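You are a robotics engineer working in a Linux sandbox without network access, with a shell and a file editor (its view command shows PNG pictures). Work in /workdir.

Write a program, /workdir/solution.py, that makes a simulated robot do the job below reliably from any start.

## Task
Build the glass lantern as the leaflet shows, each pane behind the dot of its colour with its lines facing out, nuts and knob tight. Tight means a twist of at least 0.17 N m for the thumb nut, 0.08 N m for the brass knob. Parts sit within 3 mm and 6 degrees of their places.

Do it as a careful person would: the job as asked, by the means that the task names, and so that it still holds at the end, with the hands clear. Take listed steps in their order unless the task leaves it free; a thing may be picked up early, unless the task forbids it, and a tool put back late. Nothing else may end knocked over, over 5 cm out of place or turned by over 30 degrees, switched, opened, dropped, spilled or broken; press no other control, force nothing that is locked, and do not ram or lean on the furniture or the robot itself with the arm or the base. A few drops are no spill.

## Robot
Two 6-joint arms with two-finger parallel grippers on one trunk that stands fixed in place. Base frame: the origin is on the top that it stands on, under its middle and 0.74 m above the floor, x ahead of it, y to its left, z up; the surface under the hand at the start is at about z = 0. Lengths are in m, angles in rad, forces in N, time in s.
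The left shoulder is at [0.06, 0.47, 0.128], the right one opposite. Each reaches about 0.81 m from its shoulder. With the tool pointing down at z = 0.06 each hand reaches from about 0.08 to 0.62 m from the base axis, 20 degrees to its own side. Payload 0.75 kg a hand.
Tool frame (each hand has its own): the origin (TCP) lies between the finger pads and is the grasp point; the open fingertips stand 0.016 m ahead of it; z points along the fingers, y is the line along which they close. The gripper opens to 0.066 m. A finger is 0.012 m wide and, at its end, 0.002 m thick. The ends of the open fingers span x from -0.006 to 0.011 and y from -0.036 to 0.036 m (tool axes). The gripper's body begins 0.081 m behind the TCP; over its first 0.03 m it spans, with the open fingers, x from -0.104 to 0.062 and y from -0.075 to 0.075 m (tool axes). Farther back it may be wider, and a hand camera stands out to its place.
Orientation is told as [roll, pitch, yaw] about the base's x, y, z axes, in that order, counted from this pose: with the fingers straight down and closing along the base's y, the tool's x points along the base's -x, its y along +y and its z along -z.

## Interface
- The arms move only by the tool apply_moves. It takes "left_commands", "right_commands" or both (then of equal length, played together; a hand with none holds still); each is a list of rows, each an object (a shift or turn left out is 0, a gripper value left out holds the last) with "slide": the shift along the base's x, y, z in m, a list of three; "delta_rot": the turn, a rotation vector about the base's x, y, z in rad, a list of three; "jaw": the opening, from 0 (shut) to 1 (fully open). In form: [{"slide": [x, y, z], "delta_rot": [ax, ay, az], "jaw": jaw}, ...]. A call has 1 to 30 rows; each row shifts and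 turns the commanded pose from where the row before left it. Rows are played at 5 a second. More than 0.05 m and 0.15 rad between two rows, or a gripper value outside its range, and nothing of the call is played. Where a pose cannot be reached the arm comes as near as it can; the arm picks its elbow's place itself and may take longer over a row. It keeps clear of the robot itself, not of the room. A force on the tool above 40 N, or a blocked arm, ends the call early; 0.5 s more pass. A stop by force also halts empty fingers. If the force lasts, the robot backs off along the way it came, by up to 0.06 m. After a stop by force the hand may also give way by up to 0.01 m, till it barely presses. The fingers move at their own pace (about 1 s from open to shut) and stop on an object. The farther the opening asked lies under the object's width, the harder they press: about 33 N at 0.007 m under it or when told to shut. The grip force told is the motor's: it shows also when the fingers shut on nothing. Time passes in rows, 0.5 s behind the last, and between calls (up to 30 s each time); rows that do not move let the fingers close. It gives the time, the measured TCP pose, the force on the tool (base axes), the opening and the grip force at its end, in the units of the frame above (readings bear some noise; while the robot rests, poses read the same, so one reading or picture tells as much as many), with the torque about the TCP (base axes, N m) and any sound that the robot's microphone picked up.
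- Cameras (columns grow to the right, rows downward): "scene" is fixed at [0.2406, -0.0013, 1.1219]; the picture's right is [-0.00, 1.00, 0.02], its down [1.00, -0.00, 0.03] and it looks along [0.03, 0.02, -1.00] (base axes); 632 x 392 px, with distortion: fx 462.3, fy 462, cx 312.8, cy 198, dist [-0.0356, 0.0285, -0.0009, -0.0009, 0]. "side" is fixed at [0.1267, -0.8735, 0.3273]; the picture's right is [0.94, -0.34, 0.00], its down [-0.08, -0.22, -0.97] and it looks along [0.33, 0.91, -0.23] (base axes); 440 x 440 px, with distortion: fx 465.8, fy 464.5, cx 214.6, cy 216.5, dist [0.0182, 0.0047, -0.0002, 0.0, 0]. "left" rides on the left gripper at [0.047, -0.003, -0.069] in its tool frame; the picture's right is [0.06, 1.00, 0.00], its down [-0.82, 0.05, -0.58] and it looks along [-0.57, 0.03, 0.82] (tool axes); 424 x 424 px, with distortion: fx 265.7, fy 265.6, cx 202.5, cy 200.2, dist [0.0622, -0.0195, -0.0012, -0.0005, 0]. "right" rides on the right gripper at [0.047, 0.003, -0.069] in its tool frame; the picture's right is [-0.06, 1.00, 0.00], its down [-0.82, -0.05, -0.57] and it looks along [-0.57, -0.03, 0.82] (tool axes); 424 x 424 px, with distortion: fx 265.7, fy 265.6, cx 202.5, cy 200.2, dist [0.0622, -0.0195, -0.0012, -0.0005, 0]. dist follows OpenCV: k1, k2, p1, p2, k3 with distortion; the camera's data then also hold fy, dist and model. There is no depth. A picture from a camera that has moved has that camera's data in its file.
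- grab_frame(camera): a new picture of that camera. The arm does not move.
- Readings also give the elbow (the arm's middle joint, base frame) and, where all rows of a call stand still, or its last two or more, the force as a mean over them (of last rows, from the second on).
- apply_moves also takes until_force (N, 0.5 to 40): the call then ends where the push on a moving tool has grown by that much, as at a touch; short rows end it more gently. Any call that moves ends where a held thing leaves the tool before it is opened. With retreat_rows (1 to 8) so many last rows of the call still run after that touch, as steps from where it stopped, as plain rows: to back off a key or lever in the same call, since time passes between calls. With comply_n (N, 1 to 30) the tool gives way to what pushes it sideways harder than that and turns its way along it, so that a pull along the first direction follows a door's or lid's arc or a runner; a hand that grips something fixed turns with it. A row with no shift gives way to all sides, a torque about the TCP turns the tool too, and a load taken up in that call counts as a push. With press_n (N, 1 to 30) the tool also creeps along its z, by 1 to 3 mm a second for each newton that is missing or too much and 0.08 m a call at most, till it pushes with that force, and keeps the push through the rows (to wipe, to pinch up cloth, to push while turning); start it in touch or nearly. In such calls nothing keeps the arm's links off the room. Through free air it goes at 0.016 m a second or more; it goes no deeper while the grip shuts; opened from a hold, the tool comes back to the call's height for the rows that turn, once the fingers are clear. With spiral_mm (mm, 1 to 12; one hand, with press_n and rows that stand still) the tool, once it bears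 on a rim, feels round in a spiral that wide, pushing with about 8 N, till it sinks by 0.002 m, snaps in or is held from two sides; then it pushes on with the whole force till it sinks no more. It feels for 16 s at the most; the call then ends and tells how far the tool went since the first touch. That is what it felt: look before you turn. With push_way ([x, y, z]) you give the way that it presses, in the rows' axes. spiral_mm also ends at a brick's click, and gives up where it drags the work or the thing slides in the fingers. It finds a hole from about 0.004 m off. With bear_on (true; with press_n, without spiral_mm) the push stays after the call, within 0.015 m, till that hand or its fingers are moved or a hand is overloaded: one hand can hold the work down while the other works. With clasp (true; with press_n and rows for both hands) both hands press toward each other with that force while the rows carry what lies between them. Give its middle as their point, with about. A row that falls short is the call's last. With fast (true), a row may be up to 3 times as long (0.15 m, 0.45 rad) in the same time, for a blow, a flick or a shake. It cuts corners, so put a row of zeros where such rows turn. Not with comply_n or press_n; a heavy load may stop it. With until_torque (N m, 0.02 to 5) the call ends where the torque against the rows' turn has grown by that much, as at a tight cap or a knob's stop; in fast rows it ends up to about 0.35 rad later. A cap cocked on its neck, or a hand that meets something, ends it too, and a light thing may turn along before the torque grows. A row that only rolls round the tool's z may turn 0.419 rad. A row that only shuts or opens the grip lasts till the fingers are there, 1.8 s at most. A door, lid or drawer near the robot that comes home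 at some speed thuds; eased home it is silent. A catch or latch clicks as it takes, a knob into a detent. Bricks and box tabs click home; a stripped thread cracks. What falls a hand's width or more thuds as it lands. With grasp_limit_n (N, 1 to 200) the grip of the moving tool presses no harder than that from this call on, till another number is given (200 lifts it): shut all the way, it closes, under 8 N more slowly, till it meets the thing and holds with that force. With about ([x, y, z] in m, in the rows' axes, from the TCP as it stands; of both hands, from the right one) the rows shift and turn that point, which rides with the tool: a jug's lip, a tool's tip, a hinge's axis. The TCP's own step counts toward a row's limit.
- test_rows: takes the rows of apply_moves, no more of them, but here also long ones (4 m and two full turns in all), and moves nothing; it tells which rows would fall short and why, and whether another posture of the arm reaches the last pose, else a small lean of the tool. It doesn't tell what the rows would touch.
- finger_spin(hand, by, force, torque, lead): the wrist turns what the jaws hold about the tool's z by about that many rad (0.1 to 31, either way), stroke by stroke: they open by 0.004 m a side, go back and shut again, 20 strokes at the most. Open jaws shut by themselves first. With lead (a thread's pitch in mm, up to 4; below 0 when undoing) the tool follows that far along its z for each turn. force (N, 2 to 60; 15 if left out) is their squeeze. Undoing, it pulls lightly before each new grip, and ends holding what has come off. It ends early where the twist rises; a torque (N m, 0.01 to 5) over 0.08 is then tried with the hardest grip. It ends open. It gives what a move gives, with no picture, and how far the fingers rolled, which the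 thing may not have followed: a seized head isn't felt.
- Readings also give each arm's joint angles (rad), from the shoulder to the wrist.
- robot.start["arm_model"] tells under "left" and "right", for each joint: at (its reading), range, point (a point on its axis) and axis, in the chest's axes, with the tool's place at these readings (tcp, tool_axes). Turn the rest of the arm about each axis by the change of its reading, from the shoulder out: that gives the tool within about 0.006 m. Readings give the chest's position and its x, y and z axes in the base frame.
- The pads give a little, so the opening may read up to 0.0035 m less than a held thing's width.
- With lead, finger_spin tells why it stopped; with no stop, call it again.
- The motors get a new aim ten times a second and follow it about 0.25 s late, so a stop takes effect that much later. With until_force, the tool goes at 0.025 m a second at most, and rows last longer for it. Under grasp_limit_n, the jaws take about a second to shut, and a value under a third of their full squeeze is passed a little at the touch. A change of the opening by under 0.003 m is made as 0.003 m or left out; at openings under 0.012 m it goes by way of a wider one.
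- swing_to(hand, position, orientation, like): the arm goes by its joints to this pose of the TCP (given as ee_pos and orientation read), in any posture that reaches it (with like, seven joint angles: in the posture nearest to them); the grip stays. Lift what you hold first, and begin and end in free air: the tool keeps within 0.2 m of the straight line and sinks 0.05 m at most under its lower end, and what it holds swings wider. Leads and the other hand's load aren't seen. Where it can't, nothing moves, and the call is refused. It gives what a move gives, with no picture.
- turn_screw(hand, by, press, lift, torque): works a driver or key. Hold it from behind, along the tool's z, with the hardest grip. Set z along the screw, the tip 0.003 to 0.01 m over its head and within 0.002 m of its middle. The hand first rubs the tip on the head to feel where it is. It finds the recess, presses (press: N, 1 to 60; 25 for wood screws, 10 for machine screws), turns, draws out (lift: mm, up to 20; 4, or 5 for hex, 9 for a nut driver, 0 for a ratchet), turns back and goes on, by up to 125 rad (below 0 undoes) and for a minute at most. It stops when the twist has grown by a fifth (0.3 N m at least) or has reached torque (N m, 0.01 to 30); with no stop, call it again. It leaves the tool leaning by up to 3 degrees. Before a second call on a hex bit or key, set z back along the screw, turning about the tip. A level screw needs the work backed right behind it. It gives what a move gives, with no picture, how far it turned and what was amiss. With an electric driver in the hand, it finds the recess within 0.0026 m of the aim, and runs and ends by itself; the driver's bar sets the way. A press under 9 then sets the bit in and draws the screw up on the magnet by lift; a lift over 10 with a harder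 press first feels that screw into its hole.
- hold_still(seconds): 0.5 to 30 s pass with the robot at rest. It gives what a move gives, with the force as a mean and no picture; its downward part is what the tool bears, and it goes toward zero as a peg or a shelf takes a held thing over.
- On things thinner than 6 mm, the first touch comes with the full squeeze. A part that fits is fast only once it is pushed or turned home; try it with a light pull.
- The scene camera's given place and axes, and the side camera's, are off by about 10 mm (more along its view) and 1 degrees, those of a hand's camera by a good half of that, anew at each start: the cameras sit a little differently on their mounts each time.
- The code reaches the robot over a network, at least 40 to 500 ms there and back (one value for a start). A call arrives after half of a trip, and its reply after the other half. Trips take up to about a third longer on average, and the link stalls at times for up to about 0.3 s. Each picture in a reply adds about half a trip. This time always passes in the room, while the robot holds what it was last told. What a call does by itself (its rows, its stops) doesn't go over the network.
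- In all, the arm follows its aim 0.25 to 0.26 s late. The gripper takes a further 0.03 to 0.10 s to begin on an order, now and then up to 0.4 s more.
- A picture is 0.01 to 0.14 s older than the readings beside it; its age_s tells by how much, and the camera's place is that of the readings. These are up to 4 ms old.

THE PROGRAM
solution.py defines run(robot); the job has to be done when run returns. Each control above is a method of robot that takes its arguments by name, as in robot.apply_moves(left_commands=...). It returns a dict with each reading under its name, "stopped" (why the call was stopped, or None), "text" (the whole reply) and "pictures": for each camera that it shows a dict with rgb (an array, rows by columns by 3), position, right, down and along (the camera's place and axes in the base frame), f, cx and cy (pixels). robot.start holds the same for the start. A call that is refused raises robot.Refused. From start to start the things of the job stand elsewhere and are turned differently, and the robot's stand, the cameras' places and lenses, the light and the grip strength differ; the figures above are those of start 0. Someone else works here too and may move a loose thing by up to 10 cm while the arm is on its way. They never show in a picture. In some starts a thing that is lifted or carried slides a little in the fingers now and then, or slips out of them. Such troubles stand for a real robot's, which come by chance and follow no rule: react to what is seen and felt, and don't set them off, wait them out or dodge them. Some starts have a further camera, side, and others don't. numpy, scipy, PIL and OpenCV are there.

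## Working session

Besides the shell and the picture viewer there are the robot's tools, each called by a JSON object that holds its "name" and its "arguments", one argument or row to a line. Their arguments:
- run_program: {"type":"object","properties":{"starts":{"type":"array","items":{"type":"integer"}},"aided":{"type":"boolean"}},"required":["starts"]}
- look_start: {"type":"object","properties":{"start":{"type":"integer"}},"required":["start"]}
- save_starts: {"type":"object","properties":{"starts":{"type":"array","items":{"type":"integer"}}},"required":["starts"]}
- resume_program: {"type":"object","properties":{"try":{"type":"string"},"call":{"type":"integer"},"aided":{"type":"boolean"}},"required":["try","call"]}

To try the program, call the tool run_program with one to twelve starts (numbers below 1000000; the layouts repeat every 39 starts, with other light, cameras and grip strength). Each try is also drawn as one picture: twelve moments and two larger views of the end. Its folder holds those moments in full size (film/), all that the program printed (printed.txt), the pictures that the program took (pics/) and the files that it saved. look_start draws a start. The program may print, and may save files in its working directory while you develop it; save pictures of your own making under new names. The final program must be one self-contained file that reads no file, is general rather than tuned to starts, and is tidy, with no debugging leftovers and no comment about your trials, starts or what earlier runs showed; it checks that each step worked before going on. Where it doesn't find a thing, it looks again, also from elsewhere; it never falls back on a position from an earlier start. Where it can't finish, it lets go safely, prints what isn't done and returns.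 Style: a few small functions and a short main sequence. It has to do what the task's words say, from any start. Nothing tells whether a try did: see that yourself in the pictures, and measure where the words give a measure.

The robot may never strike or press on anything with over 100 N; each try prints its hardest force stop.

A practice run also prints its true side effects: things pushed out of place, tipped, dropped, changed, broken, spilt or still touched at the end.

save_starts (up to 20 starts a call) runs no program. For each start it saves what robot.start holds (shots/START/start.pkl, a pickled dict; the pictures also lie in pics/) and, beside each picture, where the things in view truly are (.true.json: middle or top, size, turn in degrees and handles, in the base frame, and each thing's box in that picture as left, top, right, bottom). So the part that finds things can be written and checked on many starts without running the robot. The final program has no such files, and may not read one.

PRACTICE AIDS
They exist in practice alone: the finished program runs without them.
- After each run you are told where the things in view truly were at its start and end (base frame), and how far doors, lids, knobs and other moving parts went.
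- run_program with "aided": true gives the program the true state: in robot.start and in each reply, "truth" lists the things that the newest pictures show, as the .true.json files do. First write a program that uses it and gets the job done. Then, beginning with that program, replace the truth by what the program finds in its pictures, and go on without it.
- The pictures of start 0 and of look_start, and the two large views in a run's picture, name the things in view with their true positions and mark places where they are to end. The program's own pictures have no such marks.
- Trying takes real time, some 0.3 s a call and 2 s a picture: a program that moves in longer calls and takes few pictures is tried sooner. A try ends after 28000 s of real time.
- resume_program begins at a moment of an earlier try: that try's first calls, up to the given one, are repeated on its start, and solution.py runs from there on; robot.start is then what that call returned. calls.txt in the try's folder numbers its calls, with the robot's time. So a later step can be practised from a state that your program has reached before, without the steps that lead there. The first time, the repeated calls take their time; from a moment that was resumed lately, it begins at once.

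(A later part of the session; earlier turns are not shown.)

```bash
cd /workdir && cat src/h_handle.py src/i_base.py
```

```text
# ---------------------------------------------------------------- taking and setting down

Handling = collections.namedtuple("Handling", "width spare height depth force turns play")
HANDLING = {
    "cup": Handling(0.05, 0.006, 0.028, 0.013, 20, 0, 0.001),
    "candle": Handling(0.04, 0.012, 0.042, 0.006, 20, 0, 0.001),
    "post": Handling(0.024, 0.014, 0.092, 0, 26, 1, 0.0008),
    "pane": Handling(0.006, 0.012, 0.091, 0, 26, 1, 0.0005),
    "ring": Handling(0.058, 0.008, 0.014, 0, 33, 6, 0.0008),
    "nut": Handling(0.025, 0.014, 0.008, 0.0125, 20, 0, 0.0008),
    "cap": Handling(0.052, 0.014, 0.027, 0.005, 26, 0, 0.0008),
    "knob": Handling(0.025, 0.014, 0.017, 0.007, 20, 0, 0.0008),
}
Plan = collections.namedtuple("Plan", "cost arm part hold seat")


def hold_of(kind, azimuth, lean=0.0):
    """The tool's pose in the frame of a part that it grips across the middle."""
    handling = HANDLING[kind]
    return pose(handling.height * Z, tool_axes(azimuth, tipping(azimuth, lean))) @ pose(-handling.depth * Z)


def holds(kind, straight):
    """The holds by which a part can be taken, each with how awkward it is."""
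    if kind == "ring":
        middle = (RING_RADIUS + RING_BORE) / 2
        return [(0, pose(middle * heading(k * SIXTH)) @ hold_of(kind, k * SIXTH + side * np.pi / 2))
                for k in range(6) for side in (1, -1)]
    azimuths, drops = ((0, np.pi), (0.006, 0, 0.012)) if kind == "pane" else (np.arange(24) * np.pi / 12, (0,))
    leans, dread = (0,) if straight else np.arange(-4, 5) * 0.12, 1 if HANDLING[kind].turns else 2
    return [(dread * abs(lean) + 2 * max(0, lean - 0.24) + 30 * abs(drop - drops[0]), lifted(hold_of(kind, azimuth, lean), -drop))
            for azimuth, lean, drop in itertools.product(azimuths, leans, drops)]


def strain(arm, T, rise, slack=0.02):
    """How hard it is for an arm to bring its tool down to a pose from above, where it may fall short by the slack."""
    top = lifted(T, rise)
    excess = norm(arm.wrist(top)) - WRIST_REACH
    if excess > slack or not arm.reaches(T) or not arm.reaches(arm.within_reach(top)):
        return np.inf
    twist = np.abs(arm.readings_for(T)[[3, 5]])
    return 20 * max(0, excess + 0.012) + 0.02 * twist.sum() + 2 * max(0, twist[1] - 2.6)


def crowding(bench, part, T, opening):
    """How near the hand comes to other things at a pose."""
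    room = gap(hand(T, opening), bench.obstacles(part), 0.015)
    tips = carry(T, np.outer([1, -1], (opening / 2 + 0.003) * Y) + 0.016 * Z)
    on_table = tips[0, 2] < 0.012
    return np.inf if room < 0.001 else 40 * (0.015 - room + on_table * max(0, 0.015 - bench.from_clutter(tips).min()))


def remembered(function):
    """Keeps the results of a function of an arm and a pose."""
    known = {}

    def wrapper(arm, T):
        key = arm, (T.round(4) + 0.0).tobytes()
        return known[key] if key in known else known.setdefault(key, function(arm, T))
    return wrapper


def plan(bench, part, seat, rise, straight=False):
    """The easiest way for one arm to take a part and to set it on a seat, in any of its equal turns."""
    handling, options, best = HANDLING[part.kind], [], Plan(np.inf, *[None] * 4)
    turns = handling.turns or 24
    seats = [seat @ upright(0 * Z, k * 2 * np.pi / turns) for k in range(turns)]
    strain_there = remembered(lambda arm, T: strain(arm, T, rise, 0.002 if straight else 0.03))
    crowding_here = remembered(lambda _, T: crowding(bench, part, T, min(OPEN, handling.width + 0.022)))
    crowding_there = remembered(lambda _, T: crowding(bench, part, T, handling.width + handling.spare))
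    for arm, (awkward, hold) in itertools.product(bench.arms, holds(part.kind, straight)):
        cost = awkward + strain(arm, part.pose @ hold, 0.03)
        if cost < np.inf:
            options += [Plan(cost + strain_there(arm, seat @ hold), arm, part, hold, seat) for seat in seats]
    for way in sorted(options, key=lambda option: option.cost):
        if way.cost >= best.cost:
            break
        cost = way.cost + crowding_here(None, part.pose @ way.hold) + crowding_there(None, way.seat @ way.hold)
        if cost < best.cost:
            best = way._replace(cost=cost)
    return best


def refit(bench, views, part, freedom, frame=None, reach=(0, 0, 0), starts=()):
    """The pose that fits the views best, of those near the part's own and within reach of the starts."""
    others = solids_of(other for other in bench.parts if other is not part)
    best = fit(views, part, part.pose, freedom, frame, (5, 3, 2, 2), others)[:2]
    if best[1] < 0.8:
        for T in [T for start in starts for T in scan(views, part.shape, start, reach, others, 3)]:
            T, share, _ = fit(views, part, T, freedom, frame, (5, 3, 2, 2), others)
            if share > best[1] + 0.12:
                best = T, share - 0.1
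    return best


def see_standing(bench, arm, part, reach=0.004):
    """Corrects the pose of a part that stands upright; gives the share of its outline that was found."""
    freedom = [0.003] * 3 + [FIXED, FIXED, 0.1 if HANDLING[part.kind].turns else FIXED]
    upward = min(reach, 0.006 + np.ptp(LOOKS[part.kind].levels))
    part.pose, share = refit(bench, [snap(arm)], part, freedom, None, [reach, reach, upward], [part.pose])
    return share


def in_fingers(arm):
    """The held part as a body, which most easily swings about the line between the pads."""
    part = arm.held
    frame = pose(arm.tcp[:3, 3], part.pose[:3, :3] @ rot(Z * bearing(arm.grip[1, :3])))
    turn = {"post": 0.04, "ring": 0.04, "pane": 0.005}.get(part.kind, FIXED)
    return Body([part], frame, [0.0007, 0.0015, 0.0015, 0.025, 0.009, turn])


def see_held(bench, arm, views):
    """Corrects the pose of the part in the fingers, where it may have swung or slid down."""
    (part,), frame, freedom = in_fingers(arm)
    swings = [angle * frame[:3, 0] for angle in np.arange(-6, 7) * 0.04]
    swings += [angle * frame[:3, 1] for angle in (-0.05, 0.05) if part.kind == "ring"]
    slide = min(0.014, LOOKS[part.kind].top / 3)
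    starts = [turned_about(lifted(part.pose, 0.006 - slide), frame[:3, 3], swing) for swing in swings]
    part.pose, _ = refit(bench, views, part, freedom, frame, [0, 0, slide + 0.003], starts)
    arm.grip = inv(arm.tcp) @ part.pose


def is_holding(arm, kind):
    return abs(arm.opening - HANDLING[kind].width + 0.0015) < 0.0035


def close_in(bench, arm, part, hold, heights, see, force):
    """Brings the open fingers round a part, seeing it anew at each of the heights, and shuts them."""
    for attempt, height in enumerate(heights + [0] * 7):
        arm.alight(arm.within_reach(lifted(part.pose @ hold, height)))
        if see(bench, arm, part) < 0.7 * LOOKS[part.kind].share:
            raise Trouble("the %s is no longer where it was seen" % part.kind)
        if norm((part.pose @ hold - arm.tcp)[:3, 3]) < 0.0016 + 0.0003 * attempt:
            break
    else:
        raise Trouble("the fingers do not get round the " + part.kind)
    arm.jaws(0, force)
    if not is_holding(arm, part.kind):
        raise Trouble("the fingers missed the " + part.kind)
    arm.held, arm.grip = part, inv(arm.tcp) @ part.pose
    arm.grip[1, 3] = inv(hold)[1, 3]


def rise(arm, height):
    start = arm.tcp
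    arm.go(*[arm.within_reach(lifted(start, share * height)) for share in (0.5, 1)], stride=0.012)


def take(bench, way):
    """Grips a part and lifts it clear."""
    arm, part = way.arm, way.part
    opening = min(OPEN, HANDLING[part.kind].width + 0.022)
    travel(bench, arm, arm.within_reach(lifted(part.pose @ way.hold, 0.05)), opening=opening)
    if see_standing(bench, arm, part, 0.015) < LOOKS[part.kind].share:
        raise Trouble("the %s is no longer where it was seen" % part.kind)
    close_in(bench, arm, part, way.hold, [0.022], see_standing, HANDLING[part.kind].force)
    part.home = part.pose
    rise(arm, 0.06)


def carrying(arm, seat, height, entry):
    """The tool pose that has the held part over its seat, tipped about the mouth of its guide if out of reach."""
    return arm.within_reach(lifted(seat, height) @ inv(arm.grip), carry(seat, entry * Z))


def offset_of(part, seat):
    """Where a part's origin is in the frame of its seat, and how far it is turned."""
    local = inv(seat) @ part.pose
    turns = HANDLING[part.kind].turns
    return local[:3, 3], wrap(bearing(local[:3, 0]), 2 * np.pi / turns) if turns else 0.0


def sink(arm, depth, stride=0.002):
    """Lowers the tool from where it is, with no sideways correction."""
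    start = arm.tcp
    steps = np.linspace(0, depth, 2 + int(abs(depth) / stride))[1:]
    arm.follow([lifted(start, -step) for step in steps], learn=0)


def let_go(arm):
    handling = HANDLING[arm.held.kind]
    arm.held = None
    arm.jaws(handling.width + handling.spare)


def set_down(bench, arm, seat):
    """Stands the held part on the table."""
    part = arm.held
    travel(bench, arm, carrying(arm, seat, 0.05, 0))
    see_held(bench, arm, [snap(arm)])
    arm.go(carrying(arm, seat, 0.008, 0), stride=0.01)
    sink(arm, offset_of(part, seat)[0][2] + 0.006)
    let_go(arm)
    rise(arm, 0.045)
    part.pose = upright(part.pose[:3, 3], bearing(part.pose[:3, 0]))
    if see_standing(bench, arm, part) < LOOKS[part.kind].share:
        raise Trouble("the %s did not stay where it was set down" % part.kind)


def free_spots(bench, part, cost_of):
    """Places on the table with room for a part, the best first."""
    spots = CELLS[70:320:8, 90:-90:8].reshape(-1, 3)
    room = bench.room(spots, part) - part.radius
    headroom = np.min([solid.distance(spots + 0.11 * Z) for solid in bench.obstacles(part)], axis=0)
    cost = cost_of(spots) + 10 * (0.05 - room).clip(0) + 3 * (0.12 - headroom).clip(0) + 0.3 * norm(spots - part.pose[:3, 3], axis=1)
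    return [pose(spots[index]) for index in np.argsort(cost) if room[index] > 0.015]


def put_away(bench, arm):
    """Stands the held part on the nearest free place; a pane goes back into its rack."""
    part = arm.held
    yaw = upright(0 * Z, bearing(part.pose[:3, 0]))
    for spot in [part.home] if part.kind == "pane" else [spot @ yaw for spot in free_spots(bench, part, lambda spots: 0)]:
        if strain(arm, spot @ inv(arm.grip), 0.05) < np.inf:
            return set_down(bench, arm, spot)
    raise Trouble("there is no place to put the %s down" % part.kind)


def shift_part(bench, part, cost_of, suits=lambda spot: True):
    """Moves a part to a free place on the table."""
    for spot in free_spots(bench, part, cost_of)[:40:2]:
        way = plan(bench, part, spot, 0.03)
        if way.arm and suits(spot):
            take(bench, way)
            return set_down(bench, way.arm, way.seat)
    raise Trouble("there is no place to move the %s to" % part.kind)


# ---------------------------------------------------------------- the base: finding it, and bringing it within reach

STUDIES = [(0, 0, 0.3, 0.3), (0, 0, 0.6, 0.36), (1.4, 0, 0.3, 0.28), (-1.4, 0, 0.3, 0.28), (0, 0, 0, 0.25),
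           (2.6, 0, 0.6, 0.28), (0.7, 1.2, 0.45, 0.27), (-0.7, -1.2, 0.45, 0.27)]
BASE_REACH = {"left": 0.535, "right": 0.465}
PULL_HEIGHT = 0.068
LANTERN_FREEDOM = [0.002, 0.002, 0.002, FIXED, FIXED, 0.01]


def spot_base(view, guess):
    """The base's pose as one view tells it, the share of its outline that was found and the information matrix."""
    base, freedom = Part("base", guess), [0.02] * 3 + [0.1] * 3
    best = fit([view], base, guess, freedom)
    if best[1] < 0.85:
        for (_, T), turn in itertools.product(proposals(Survey([view]), "base", 3), np.arange(-3, 3) * SIXTH / 6):
            start = upright(T[:3, 3], bearing(guess[:3, 0]) + turn)
            best = max(best, fit([view], base, start, freedom, spans=(14, 8, 5, 3, 2, 2)), key=lambda x: x[1])
    T, share, information = best
    return T, share * (len(outline_in(view, base.shape, T)[0]) > 110), information


def study_pose(arm, base, azimuth, towards, lean, distance):
    target = carry(base.pose, BASE_TOP * Z)
    radial = arm.radial(target)
    T = viewpoint(arm, target, radial + azimuth, tipping(radial + towards, lean), distance)
    return arm.within_reach(lifted(T, max(0, 0.175 - T[2, 3])))


def find_base(bench):
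    """Looks for the base from one place after another."""
    for arm in bench.arms:
        stations = [study_pose(arm, bench.base, *STUDIES[0])] * (bench.base in bench.parts)
        for T in stations + [survey_poses(arm, bench.surveys)[index] for index in (0, 7, 1, 8, 9, 6, 2)]:
            travel(bench, arm, T, opening=OPEN)
            T, share, _ = spot_base(snap(arm), bench.base.pose)
            if share > LOOKS["base"].share:
                bench.parts += [bench.base] * (bench.base not in bench.parts)
                return bench.shift_lantern(upright(T[:3, 3] * [1, 1, 0], bearing(T[:3, 0])) @ inv(bench.base.pose))
    raise Trouble("the base is nowhere to be seen")


def study_base(bench):
    """Calibrates both arms on the base, and reads which rods are long and which dot is where."""
    base, views = bench.base, []
    bench.places.append(base.pose)
    for arm, study in itertools.product(bench.arms, STUDIES):
        T = study_pose(arm, base, *study)
        if arm.reaches(T) and gap(hand(T, OPEN), bench.fixtures) > 0.015:
            travel(bench, arm, T, opening=OPEN)
            view = snap(arm)
            T, share, information = spot_base(view, base.pose)
            if share > LOOKS["base"].share:
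                if apart(T, base.pose) > (0.025 if len(arm.sightings) > 2 else 0.07):
                    raise Trouble("the base has moved")
                record_sighting(arm, view, T, information, len(bench.places) - 1)
                calibrate(bench.arms, bench.places)
                base.pose = bench.places[-1]
                views.append((arm, view))
    if min(sum(owner is arm for owner, _ in views) for arm in bench.arms) < 4:
        raise Trouble("the base was not seen well enough")
    for arm, view in views:
        view.pose = arm.forward(arm.joints(view.told @ inv(arm.bracket)) + arm.offsets) @ arm.mount
        view.blinds = fingers(inv(arm.mount), OPEN)
    survey = Survey([view for _, view in views])
    if rod_lengths(survey, base) @ np.sign(np.array(ROD_TOPS) - np.mean(ROD_TOPS)) < 0:
        base.pose = base.pose @ upright(0 * Z, SIXTH)
    bench.dots = read_dots(survey, base)


def overreach(bench, spots):
    """How much too far from the shoulders, or too near the camera's pole, the base would stand at these spots."""
    return sum((arm.span(spots) - BASE_REACH[arm.side]).clip(0) for arm in bench.arms) + (0.195 - norm(spots, axis=-1)).clip(0)


def lane_for(bench):
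    """Points along the best way for the base, to a place where both arms reach all over it."""
    start = bench.base.pose[:3, 3] * [1, 1, 0]
    movable = [part for part in bench.parts if part.pose[2, 3] < 0.006]
    ends = CELLS[95:155:2, 285:335].reshape(-1, 1, 1, 3)
    share = np.linspace(0, 1, 21)[:, None]
    bends = np.linspace(-0.04, 0.04, 5)[:, None, None] * Y * np.minimum(1, norm(ends - start, axis=-1, keepdims=True) / 0.15)
    lanes = start + share * (ends - start) + bends * np.sin(np.pi * share)
    room = bench.room(lanes, *movable) - BASE_RADIUS
    squeeze = 0.3 * (0.015 - room).clip(0) + 3 * (0.004 - room).clip(0)
    length = norm(np.diff(lanes, axis=2), axis=-1).sum(-1)
    cost = overreach(bench, ends[:, 0]) + (squeeze - squeeze[..., :1]).max(-1) + 0.05 * length
    return lanes[np.unravel_index(np.argmin(cost), cost.shape)]


def clear_lane(bench, lane):
    """Moves the loose parts that stand in the base's way aside."""
    def from_lane(spots):
        return norm(spots[..., None, :2] - lane[:, :2], axis=-1).min(-1) - BASE_RADIUS

    for part in bench.parts:
        near = from_lane(part.pose[:3, 3])
        behind = near > apart(part.pose, bench.base.pose) - BASE_RADIUS - 0.002
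        if not part.seated and part.pose[2, 3] < 0.006 and near < part.radius + 0.02 and not behind:
            owner = bench.nearer_arm(part.pose)
            shift_part(bench, part, lambda spots: 20 * (part.radius + 0.06 - from_lane(spots)).clip(0)
                       + 5 * (owner.span(spots) - 0.53).clip(0))


def pull_base(bench, shift):
    """Slides the base over the table by the rod that leads the way, gripped low so that nothing tips."""
    base, options = bench.base, []
    for arm, rod, side, skew in itertools.product(bench.arms, RODS, (1, -1), (0, -0.25, 0.25)):
        astray = abs(wrap(bearing(base.pose[:3, :3] @ rod) - bearing(shift)))
        T = pose(carry(base.pose, rod + PULL_HEIGHT * Z), tool_axes(bearing(shift) + side * np.pi / 2 + skew))
        if astray < SIXTH:
            cost = sum(strain(arm, G, 0.1) for G in (T, pose(shift) @ T)) + crowding(bench, base, pose(shift) @ T, 0.026)
            options.append((cost + 2 * astray + abs(skew) + crowding(bench, None, T, 0.026), arm, inv(base.pose) @ T))
    cost, arm, hold = min(options, key=lambda option: option[0])
    if cost == np.inf:
        raise Trouble("no hand can get at the base's rods")
    travel(bench, arm, arm.within_reach(lifted(base.pose @ hold, 0.11), carry(base.pose @ hold, 0.075 * -Z)), opening=0.026)
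    for height in (0.075, 0.035, 0):
        base.pose, share = refit(bench, [snap(arm)], base, LANTERN_FREEDOM, None, [0.008] * 3, [base.pose])
        if share < 0.5:
            raise Trouble("the base is no longer where it was seen")
        arm.go(arm.within_reach(lifted(base.pose @ hold, height)), stride=0.012)
    arm.jaws(0, 33)
    start, lag = arm.tcp, np.zeros(3)
    for share in (0.4, 1):
        arm.go(pose(share * shift + lag) @ start, stride=0.008, learn=0)
        lag = 0.8 * (share * shift + (start - arm.tcp)[:3, 3]) * [1, 1, 0]
    arm.relax()
    bench.shift_lantern(pose((arm.tcp - start)[:3, 3] * [1, 1, 0]))
    arm.jaws(0.03)
    rise(arm, 0.11)


def place_base(bench):
    """Step one: the base stands where both arms reach it, and both are calibrated on it there."""
    find_base(bench)
    study_base(bench)
    take_stock(bench)
    for pulls in range(7):
        lane = lane_for(bench)
        if norm(lane[-1] - lane[0]) < 0.012 or overreach(bench, lane[0]) < overreach(bench, lane[-1]) + 0.005:
            break
        clear_lane(bench, lane)
        ahead = lane[norm(lane - lane[0], axis=1) < 0.08][-1]
        pull_base(bench, ahead - lane[0])
        find_base(bench)
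    if pulls:
        study_base(bench)
        take_stock(bench)
    bench.base.shape = Shape(rods_outline, *SHAPES["base"].solids)
```

```bash
cd /workdir && cat src/j_build.py
```

```text
# ---------------------------------------------------------------- building

Seat = collections.namedtuple("Seat", "name kind anchor local entry colour", defaults=[None])
LEVER = {"pane": 0.029, "ring": ROD_CIRCLE, "post": 0.015}
PROBES = [np.zeros(3)] * 2 + [r * heading(a * np.pi / 2) for r in (1, 2) for a in (1, 3, 0, 2, 0.5, 2.5, 1.5, 3.5)]


def seats_of(dots):
    """The leaflet's steps after the first: which part goes where, and how far above its seat its guide begins."""
    eaves = BASE_TOP + POST_HEIGHT
    roof = eaves + RING_HEIGHT
    return ([Seat("cup", "cup", "base", pose(BASE_TOP * Z), 0.005), Seat("candle", "candle", "base", pose(0.0255 * Z), 0.0265)]
            + [Seat("post %d" % (k + 1), "post", "base", upright(RODS[k] + BASE_TOP * Z, (k + 3.5) * SIXTH), ROD_TOPS[k] - BASE_TOP)
               for k in range(6)]
            + [Seat(colour + " pane", "pane", "base", upright(PANE_CIRCLE * heading(k * SIXTH) + RAIL_TOP * Z, (k - 1.5) * SIXTH),
                    eaves - RAIL_TOP, colour) for k, colour in enumerate(dots)]
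            + [Seat("top ring", "ring", "base", pose(eaves * Z), max(ROD_TOPS) - eaves)]
            + [Seat("thumb nut %d" % (k // 2 + 1), "nut", "base", pose(RODS[k] + roof * Z), ROD_TOPS[k] - roof) for k in (1, 3, 5)]
            + [Seat("cap", "cap", "ring", pose(0.0032 * Z), 0.0048), Seat("knob", "knob", "cap", pose(0.0366 * Z), 0.008)])


def locate(bench, seat):
    return bench.seated(seat.anchor)[0].pose @ seat.local


def read_lines(bench, pane):
    """Looks at both faces of a pane, and turns its pose so that its y axis leaves the lined one."""
    arm, marks = bench.nearer_arm(pane.pose), []
    for _ in range(2):
        pane.pose = pane.pose @ upright(0 * Z, np.pi)
        facing, target = bearing(-pane.pose[:3, 1]), carry(pane.pose, 0.085 * Z)
        poses = (viewpoint(arm, target, facing + skew, tipping(facing + skew, lean), distance)
                 for distance, lean, skew in itertools.product((0.2, 0.25), (0.4, 0.2), (0, 0.35, -0.35)))
        travel(bench, arm, first_free(bench, arm, poses), opening=OPEN)
        view = snap(arm)
        T, _ = refit(bench, [view], pane, [0.003] * 3 + [FIXED] * 3)
        marks.append(lines_on(view, T))
    if marks[0] > marks[1]:
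        pane.pose = pane.pose @ upright(0 * Z, np.pi)


def fetch(bench, seat):
    """Takes the part for a seat, by way of a place on the table if no one arm can do it. Gives the part."""
    def best_way(parts):
        ways = [plan(bench, part, locate(bench, seat), seat.entry + 0.012, seat.kind in THREADS) for part in parts]
        return min(ways, key=lambda way: way.cost)

    parts = [part for part in bench.loose(seat.kind) if part.colour == seat.colour]
    if not parts:
        raise Trouble("no %s was found" % seat.kind)
    if seat.kind == "pane":
        read_lines(bench, parts[0])
    way = best_way(parts)
    if not way.arm and not HANDLING[seat.kind].turns:
        owner = bench.nearer_arm(locate(bench, seat))
        part = min(parts, key=lambda part: owner.span(part.pose[:3, 3]))
        mover = bench.nearer_arm(part.pose)
        shift_part(bench, part, lambda spots: 30 * (owner.span(spots) - 0.555).clip(0) + 5 * (mover.span(spots) - 0.555).clip(0),
                   lambda spot: best_way([Part(part.kind, spot)]).arm)
        way = best_way([part])
    if not way.arm:
        raise Trouble("no arm can bring the %s to its place" % seat.kind)
    way.part.seat = seat._replace(local=seat.local @ inv(locate(bench, seat)) @ way.seat)
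    bench.builder = way.arm
    take(bench, way)
    return way.part


def post_watcher(bench, arm, part):
    """Brings the other hand's camera to where it sees the mouth of a part's guide from the side."""
    watcher, seat, hold = bench.other(arm), locate(bench, part.seat), inv(part.pose) @ arm.tcp
    mouth = carry(seat, part.seat.entry * Z)
    heights = np.linspace(-0.02, max(0.05, offset_of(part, seat)[0][2] + 0.01), 5)
    sweep = [solid for height, turn in itertools.product(heights, np.arange(10 if part.kind in THREADS else 1) * np.pi / 5)
             for solid in hand(arm.within_reach(seat @ upright(height * Z, turn) @ hold, mouth), 0.045)]
    across = arm.tcp[:3, 0 if part.kind in ("post", "pane", "ring") else 1]
    options = sorted(itertools.product(watcher.radial(mouth) + np.arange(-4, 5) * 0.25, (0.3, 0.45, 0.6),
                                       (0.2, 0.225, 0.25, 0.28), (0.35, 0.5, 0.65)),
                     key=lambda o: 0.7 * abs(heading(o[0]) @ across) + 0.1 * abs(o[0] - watcher.radial(mouth))
                     + 1.5 * o[1] + 8 * o[2] + abs(o[3] - 0.5))
    poses = (viewpoint(watcher, mouth, azimuth, tipping(azimuth, np.pi / 2 - dip - ahead), distance, ahead)
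             for azimuth, dip, distance, ahead in options)
    watcher.go(*route(bench, watcher, first_free(bench, watcher, poses, sweep)), opening=OPEN)
    bench.watcher, bench.mismatch = watcher, pose()


def both_views(bench, arm, part):
    """Pictures by the hand that works on a part and by the one that watches it."""
    if not bench.watcher:
        post_watcher(bench, arm, part)
    own, side = snap(arm), snap(bench.watcher)
    side.pose = bench.mismatch @ side.pose
    side.blinds += fingers(inv(side.pose) @ arm.tcp, arm.opening)
    return [own, side]


def match(bench, views, body):
    """Fits the lantern, the watcher's camera and one part to both views at once.

    Gives the share of the part's outline that was found, or 1 where too little of it can show to doubt it."""
    (part,), before = body.things, views[1].pose
    marks, others = landmarks(bench, part)
    frame = upright(carry(locate(bench, part.seat), part.seat.entry * Z))
    bodies = [Body(bench.built, frame, LANTERN_FREEDOM), Body(views[1:], frame, [0.003] * 3 + [0.005] * 3), body]
    bodies += [Body([cap], cap.pose, [0.002] * 2 + [FIXED] * 4) for cap in marks if cap.kind == "cap"]
    hits, _ = adjust(views, [part] + marks, bodies, others=others)
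    bench.mismatch = views[1].pose @ inv(before) @ bench.mismatch
    if share_of(np.concatenate(hits[1:])) < 0.35:
        raise Trouble("the lantern is no longer where it was seen")
    return share_of(hits[0]) if len(hits[0]) > 35 else 1.0


def in_seat(part):
    """A part in its guide as a body."""
    play = 0.002 if part.kind in ("cup", "candle", "cap") else 0.0007
    return Body([part], part.pose, [play, play, 0.003, FIXED, FIXED, 0.05 if HANDLING[part.kind].turns else FIXED])


def see_offset(bench, arm, doubt=0.72):
    """Looks with both hands, and gives the held part's shift and turn from its seat."""
    part = arm.held
    views = both_views(bench, arm, part)
    if match(bench, views, in_fingers(arm)) < doubt:
        see_held(bench, arm, views)
        if match(bench, views, in_fingers(arm)) < 0.6 * LOOKS[part.kind].share:
            raise Trouble("the %s is not seen in the fingers" % part.seat.name)
    arm.grip = inv(arm.tcp) @ part.pose
    return offset_of(part, locate(bench, part.seat))


def over_seat(bench, arm, height, aside=np.zeros(3)):
    """The tool pose that has the held part at a height over its seat."""
    seat = arm.held.seat
    return carrying(arm, locate(bench, seat) @ pose(aside), height, seat.entry)


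def hover(bench, arm):
    seat = arm.held.seat
    travel(bench, arm, over_seat(bench, arm, max(seat.entry + 0.03, max(ROD_TOPS) + 0.015 - locate(bench, seat)[2, 3])))
    see_offset(bench, arm)


def line_up(bench, arm, probe):
    """Brings the held part just over the mouth of its guide, till the picture shows it there. Gives the gap."""
    seat, play = arm.held.seat, HANDLING[arm.held.kind].play
    aside = 1.4 * play * probe
    for attempt in range(12):
        arm.go(*[over_seat(bench, arm, seat.entry + height, aside) for height in (0.012, 0.004)], stride=0.004)
        shift, turn = see_offset(bench, arm)
        miss = norm((shift - aside)[:2] * ([0.6, 1] if seat.kind == "pane" else 1)) + 0.5 * abs(turn) * LEVER.get(seat.kind, 0)
        if miss < play * (1 + attempt / 8):
            break
    return shift[2] - seat.entry


def lower(bench, arm):
    """Lowers the held part for as long as it follows; tells whether it went into its guide at all."""
    seat, stalls = arm.held.seat, 0
    last = seat.entry
    while stalls < 3:
        shift, _ = see_offset(bench, arm, 0.4)
        height, shallow = shift[2], seat.entry - shift[2] < min(0.015, max(0.005, seat.entry / 3))
        if norm(shift[:2]) > 0.0045:
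            rise(arm, seat.entry + 0.004 - height)
            return False
        if height < min(0.003, seat.entry / 2):
            return True
        if height > last - 0.002:
            if shallow:
                return False
            stalls += 1
        goal = max(height - (0.02 if shallow or stalls else 1), -0.004 * (1 + stalls))
        heights, last = np.linspace(height - 0.003, goal, 4 + int((height - goal) / 0.005)), height
        arm.follow([over_seat(bench, arm, level) for level in heights], learn=0)
    if last > 0.011:
        raise Trouble("the %s sticks" % seat.name)
    return True


def insert(bench, arm):
    """Finds the mouth of the guide with the held part, and lowers the part to its seat."""
    hover(bench, arm)
    for probe in PROBES:
        sink(arm, line_up(bench, arm, probe) + 0.009)
        if lower(bench, arm):
            return
    raise Trouble("the %s does not go in" % arm.held.seat.name)


def see_seated(bench, arm, part):
    """Measures a part in its guide with both hands; gives the share of its outline that was found."""
    seat = locate(bench, part.seat)
    part.pose = lifted(seat, np.clip(offset_of(part, seat)[0][2], 0, 0.007 if part.kind in THREADS else 0))
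    return match(bench, both_views(bench, arm, part), in_seat(part))


def is_seated(bench, arm, part):
    """Whether a part is seen in its guide."""
    return see_seated(bench, arm, part) > 0.9 * LOOKS[part.kind].share


def leave(bench, arm, part):
    """Draws the open hand off a part, and checks that the part sits on its seat."""
    rise(arm, 0.045)
    part.seated = is_seated(bench, arm, part)
    shift, turn = offset_of(part, locate(bench, part.seat))
    if not part.seated or norm(shift) > 0.003 or abs(turn) > 0.1:
        raise Trouble("the %s is not in its place" % part.seat.name)
    part.pose = locate(bench, part.seat) @ pose(shift * [1, 1, 0] * (part.kind == "cap"))


# ---------------------------------------------------------------- screwing

# The twists are the wrist's readings, so they allow for its friction; the push keeps the cap from turning with the knob.
Thread = collections.namedtuple("Thread", "enough plenty push")
THREADS = {"nut": Thread(0.3, 0.36, 0), "knob": Thread(0.19, 0.23, 11)}
PITCH, FLAT, ACROSS_FLATS = 0.001, np.pi / 4, 0.0233


def stroke_for(bench, arm, T):
    """The turn about the upright, by whole flats of a nut, that winds the wrist back from a pose, and the stroke from there."""
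    angles = np.linspace(-2.78, 2.78, 38) - arm.readings_for(T)[5]
    free = [gap(hand(T @ upright(0 * Z, angle), 0.04), bench.fixtures) > 0.012 for angle in angles]
    runs = [[angle for angle, _ in run] for clear, run in itertools.groupby(zip(angles, free), lambda x: x[1]) if clear]
    longest = max(runs, key=len, default=[0])
    back = FLAT * np.floor(-longest[0] / FLAT)
    if longest[-1] + back < 0.3:
        raise Trouble("the hand has no room to turn")
    return back, longest[-1] + back


def turn_wrist(arm, aim, angle, **options):
    """Turns the wrist alone, clockwise, on from the joints' commands in aim."""
    aims = np.tile(aim, (2 + int(abs(angle) / 0.14), 1))
    aims[:, 5] += np.linspace(0, angle, len(aims))
    arm.play(aims, **options)
    if not is_holding(arm, arm.held.kind):
        raise Trouble("the %s has slipped from the fingers" % arm.held.kind)


def roll(arm, angle, push, **options):
    """Turns the wrist while the arm pushes down so many newtons."""
    turn_wrist(arm, arm.q + friction(arm.q)[0] + push * give(arm.q), angle, **options)


def tighten(arm, stroke, thread):
    """Turns the held part on in short steps, till the twist is there or the fingers slip; tells whether it is tight."""
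    roll(arm, 0, thread.push)
    start, end, twist, peak = arm.tcp, arm.q[5] + stroke, 0, 0
    while arm.q[5] < end - 0.15 and norm((arm.tcp - start)[:3, 3]) < 0.0055:
        turn_wrist(arm, arm.aim, 0.1 if twist > 0.12 else 0.2, pause=2)
        twist = arm.reply[arm.side + "_wrist_torque"][2]
        peak = max(peak, twist)
        if peak > thread.plenty or peak > max(thread.enough, twist + 0.05):
            break
    return peak > thread.enough


def start_thread(bench, arm):
    """Sets the held part on its thread and gives it a first turn."""
    part = arm.held
    back, stroke = stroke_for(bench, arm, over_seat(bench, arm, 0))
    part.seat = part.seat._replace(local=part.seat.local @ upright(0 * Z, back))
    hover(bench, arm)
    for probe in PROBES[:10]:
        sink(arm, line_up(bench, arm, probe) + 0.008)
        wound = arm.q[5]
        roll(arm, stroke, 6, until_torque=0.15)
        shift, _ = see_offset(bench, arm, 0.5)
        if shift[2] < part.seat.entry - 0.0014 and norm(shift[:2]) < 0.003:
            return arm.relax()
        roll(arm, wound - arm.q[5], 0)
    raise Trouble("the %s does not take its thread" % part.seat.name)


def height_of(bench, part):
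    return offset_of(part, locate(bench, part.seat))[0][2]


def regrip(bench, arm, part, height, on_corners):
    """Winds the open hand back and grips a part on its thread; gives the stroke that the wrist has from there."""
    seat = locate(bench, part.seat)
    azimuth = bearing(-(inv(seat) @ arm.tcp)[:3, 0]) + on_corners * FLAT / 2
    back, stroke = stroke_for(bench, arm, seat @ hold_of(part.kind, azimuth))
    part.pose, hold = lifted(seat, max(0, height)), hold_of(part.kind, azimuth + back)
    if norm((part.pose @ hold - arm.tcp)[:3, 3]) > 0.02:
        travel(bench, arm, lifted(part.pose @ hold, 0.03), opening=0.045)
        see_seated(bench, arm, part)
    close_in(bench, arm, part, hold, [], see_seated, 33)
    return stroke


def fasten(bench, arm, part):
    """Turns a part down its thread, stroke by stroke, till it is tight."""
    thread, height, on_corners, tight = THREADS[part.kind], height_of(bench, part), False, False
    total = idle = 0
    while not tight:
        if total > 90 or idle > 25:
            raise Trouble("the %s does not get tight" % part.seat.name)
        stroke = regrip(bench, arm, part, height, on_corners)
        height, wound = (height + 2 * height_of(bench, part)) / 3, arm.q[5]
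        if height < 0.0021:
            tight = tighten(arm, stroke, thread._replace(push=thread.push * (1 + idle / 20)))
        else:
            roll(arm, stroke, 4, until_torque=0.15)
        turned, on_corners = arm.q[5] - wound, arm.opening > ACROSS_FLATS
        arm.relax()
        let_go(arm)
        total, idle = total + max(1, turned), idle + max(1, turned) * (height < 0.0006)
        height -= PITCH * turned / (2 * np.pi)


# ---------------------------------------------------------------- the job

def install(bench, seat):
    """Brings a part to its seat and checks it there; takes up the work where an earlier attempt left it."""
    part = next((part for part in bench.seated(seat.kind) if part.seat.name == seat.name), None)
    bench.workpiece = part = part or bench.builder.held or fetch(bench, seat)
    if not part.seated:
        (start_thread if seat.kind in THREADS else insert)(bench, bench.builder)
        let_go(bench.builder)
        part.seated = True
    if seat.kind in THREADS:
        fasten(bench, bench.builder, part)
    leave(bench, bench.builder, part)
    bench.workpiece = None


def free_hands(bench):
    """Opens each hand, unless it carries a part, and raises it."""
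    for arm in bench.arms:
        arm.relax()
        if arm.held and (arm.held.seated or not is_holding(arm, arm.held.kind)):
            let_go(arm)
        elif not arm.held:
            arm.jaws(min(OPEN, arm.opening + 0.012))
    for arm in bench.arms:
        if arm.tcp[2, 3] < 0.22 and arm is not bench.watcher:
            rise(arm, 0.23 - arm.tcp[2, 3])


def stayed(bench, arm, part):
    """Whether a part that has left the fingers at its guide is seen in it, on a second look."""
    if apart(part.pose, locate(bench, part.seat)) > 0.01:
        return False
    travel(bench, arm, arm.within_reach(lifted(locate(bench, part.seat), 0.045) @ inv(arm.grip)), opening=0.045)
    part.seated = is_seated(bench, arm, part)
    return part.seated


def recover(bench, attempt):
    """Sorts things out after a mishap; unless the part is still in hand or in its guide, looks over the table anew."""
    part, bench.workpiece = bench.workpiece, None
    free_hands(bench)
    if part and attempt % 2 and (bench.builder.held or stayed(bench, bench.builder, part)):
        return
    for arm in bench.arms:
        if arm.held:
            put_away(bench, arm)
    if bench.dots:
        take_stock(bench)


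def persist(bench, step, *arguments):
    """Tries a step, and tries again after a mishap."""
    for attempt in range(6):
        try:
            if attempt:
                recover(bench, attempt)
            return step(bench, *arguments)
        except Trouble as trouble:
            print("Trouble:", trouble)
    raise Trouble("too many mishaps")


def withdraw(bench):
    """Stands whatever is still in hand on the table, and parks both arms."""
    free_hands(bench)
    for arm in bench.arms:
        if arm.held:
            put_away(bench, arm)
        park(bench, arm)


def run(robot):
    bench, undone = Bench(robot), ["everything"]
    try:
        persist(bench, place_base)
        undone = [seat.name for seat in seats_of(bench.dots)]
        for seat in seats_of(bench.dots):
            persist(bench, install, seat)
            undone.remove(seat.name)
    except Trouble:
        print("Not done:", ", ".join(undone))
    try:
        persist(bench, withdraw)
    except Trouble:
        print("Not done: the hands are not parked")
```

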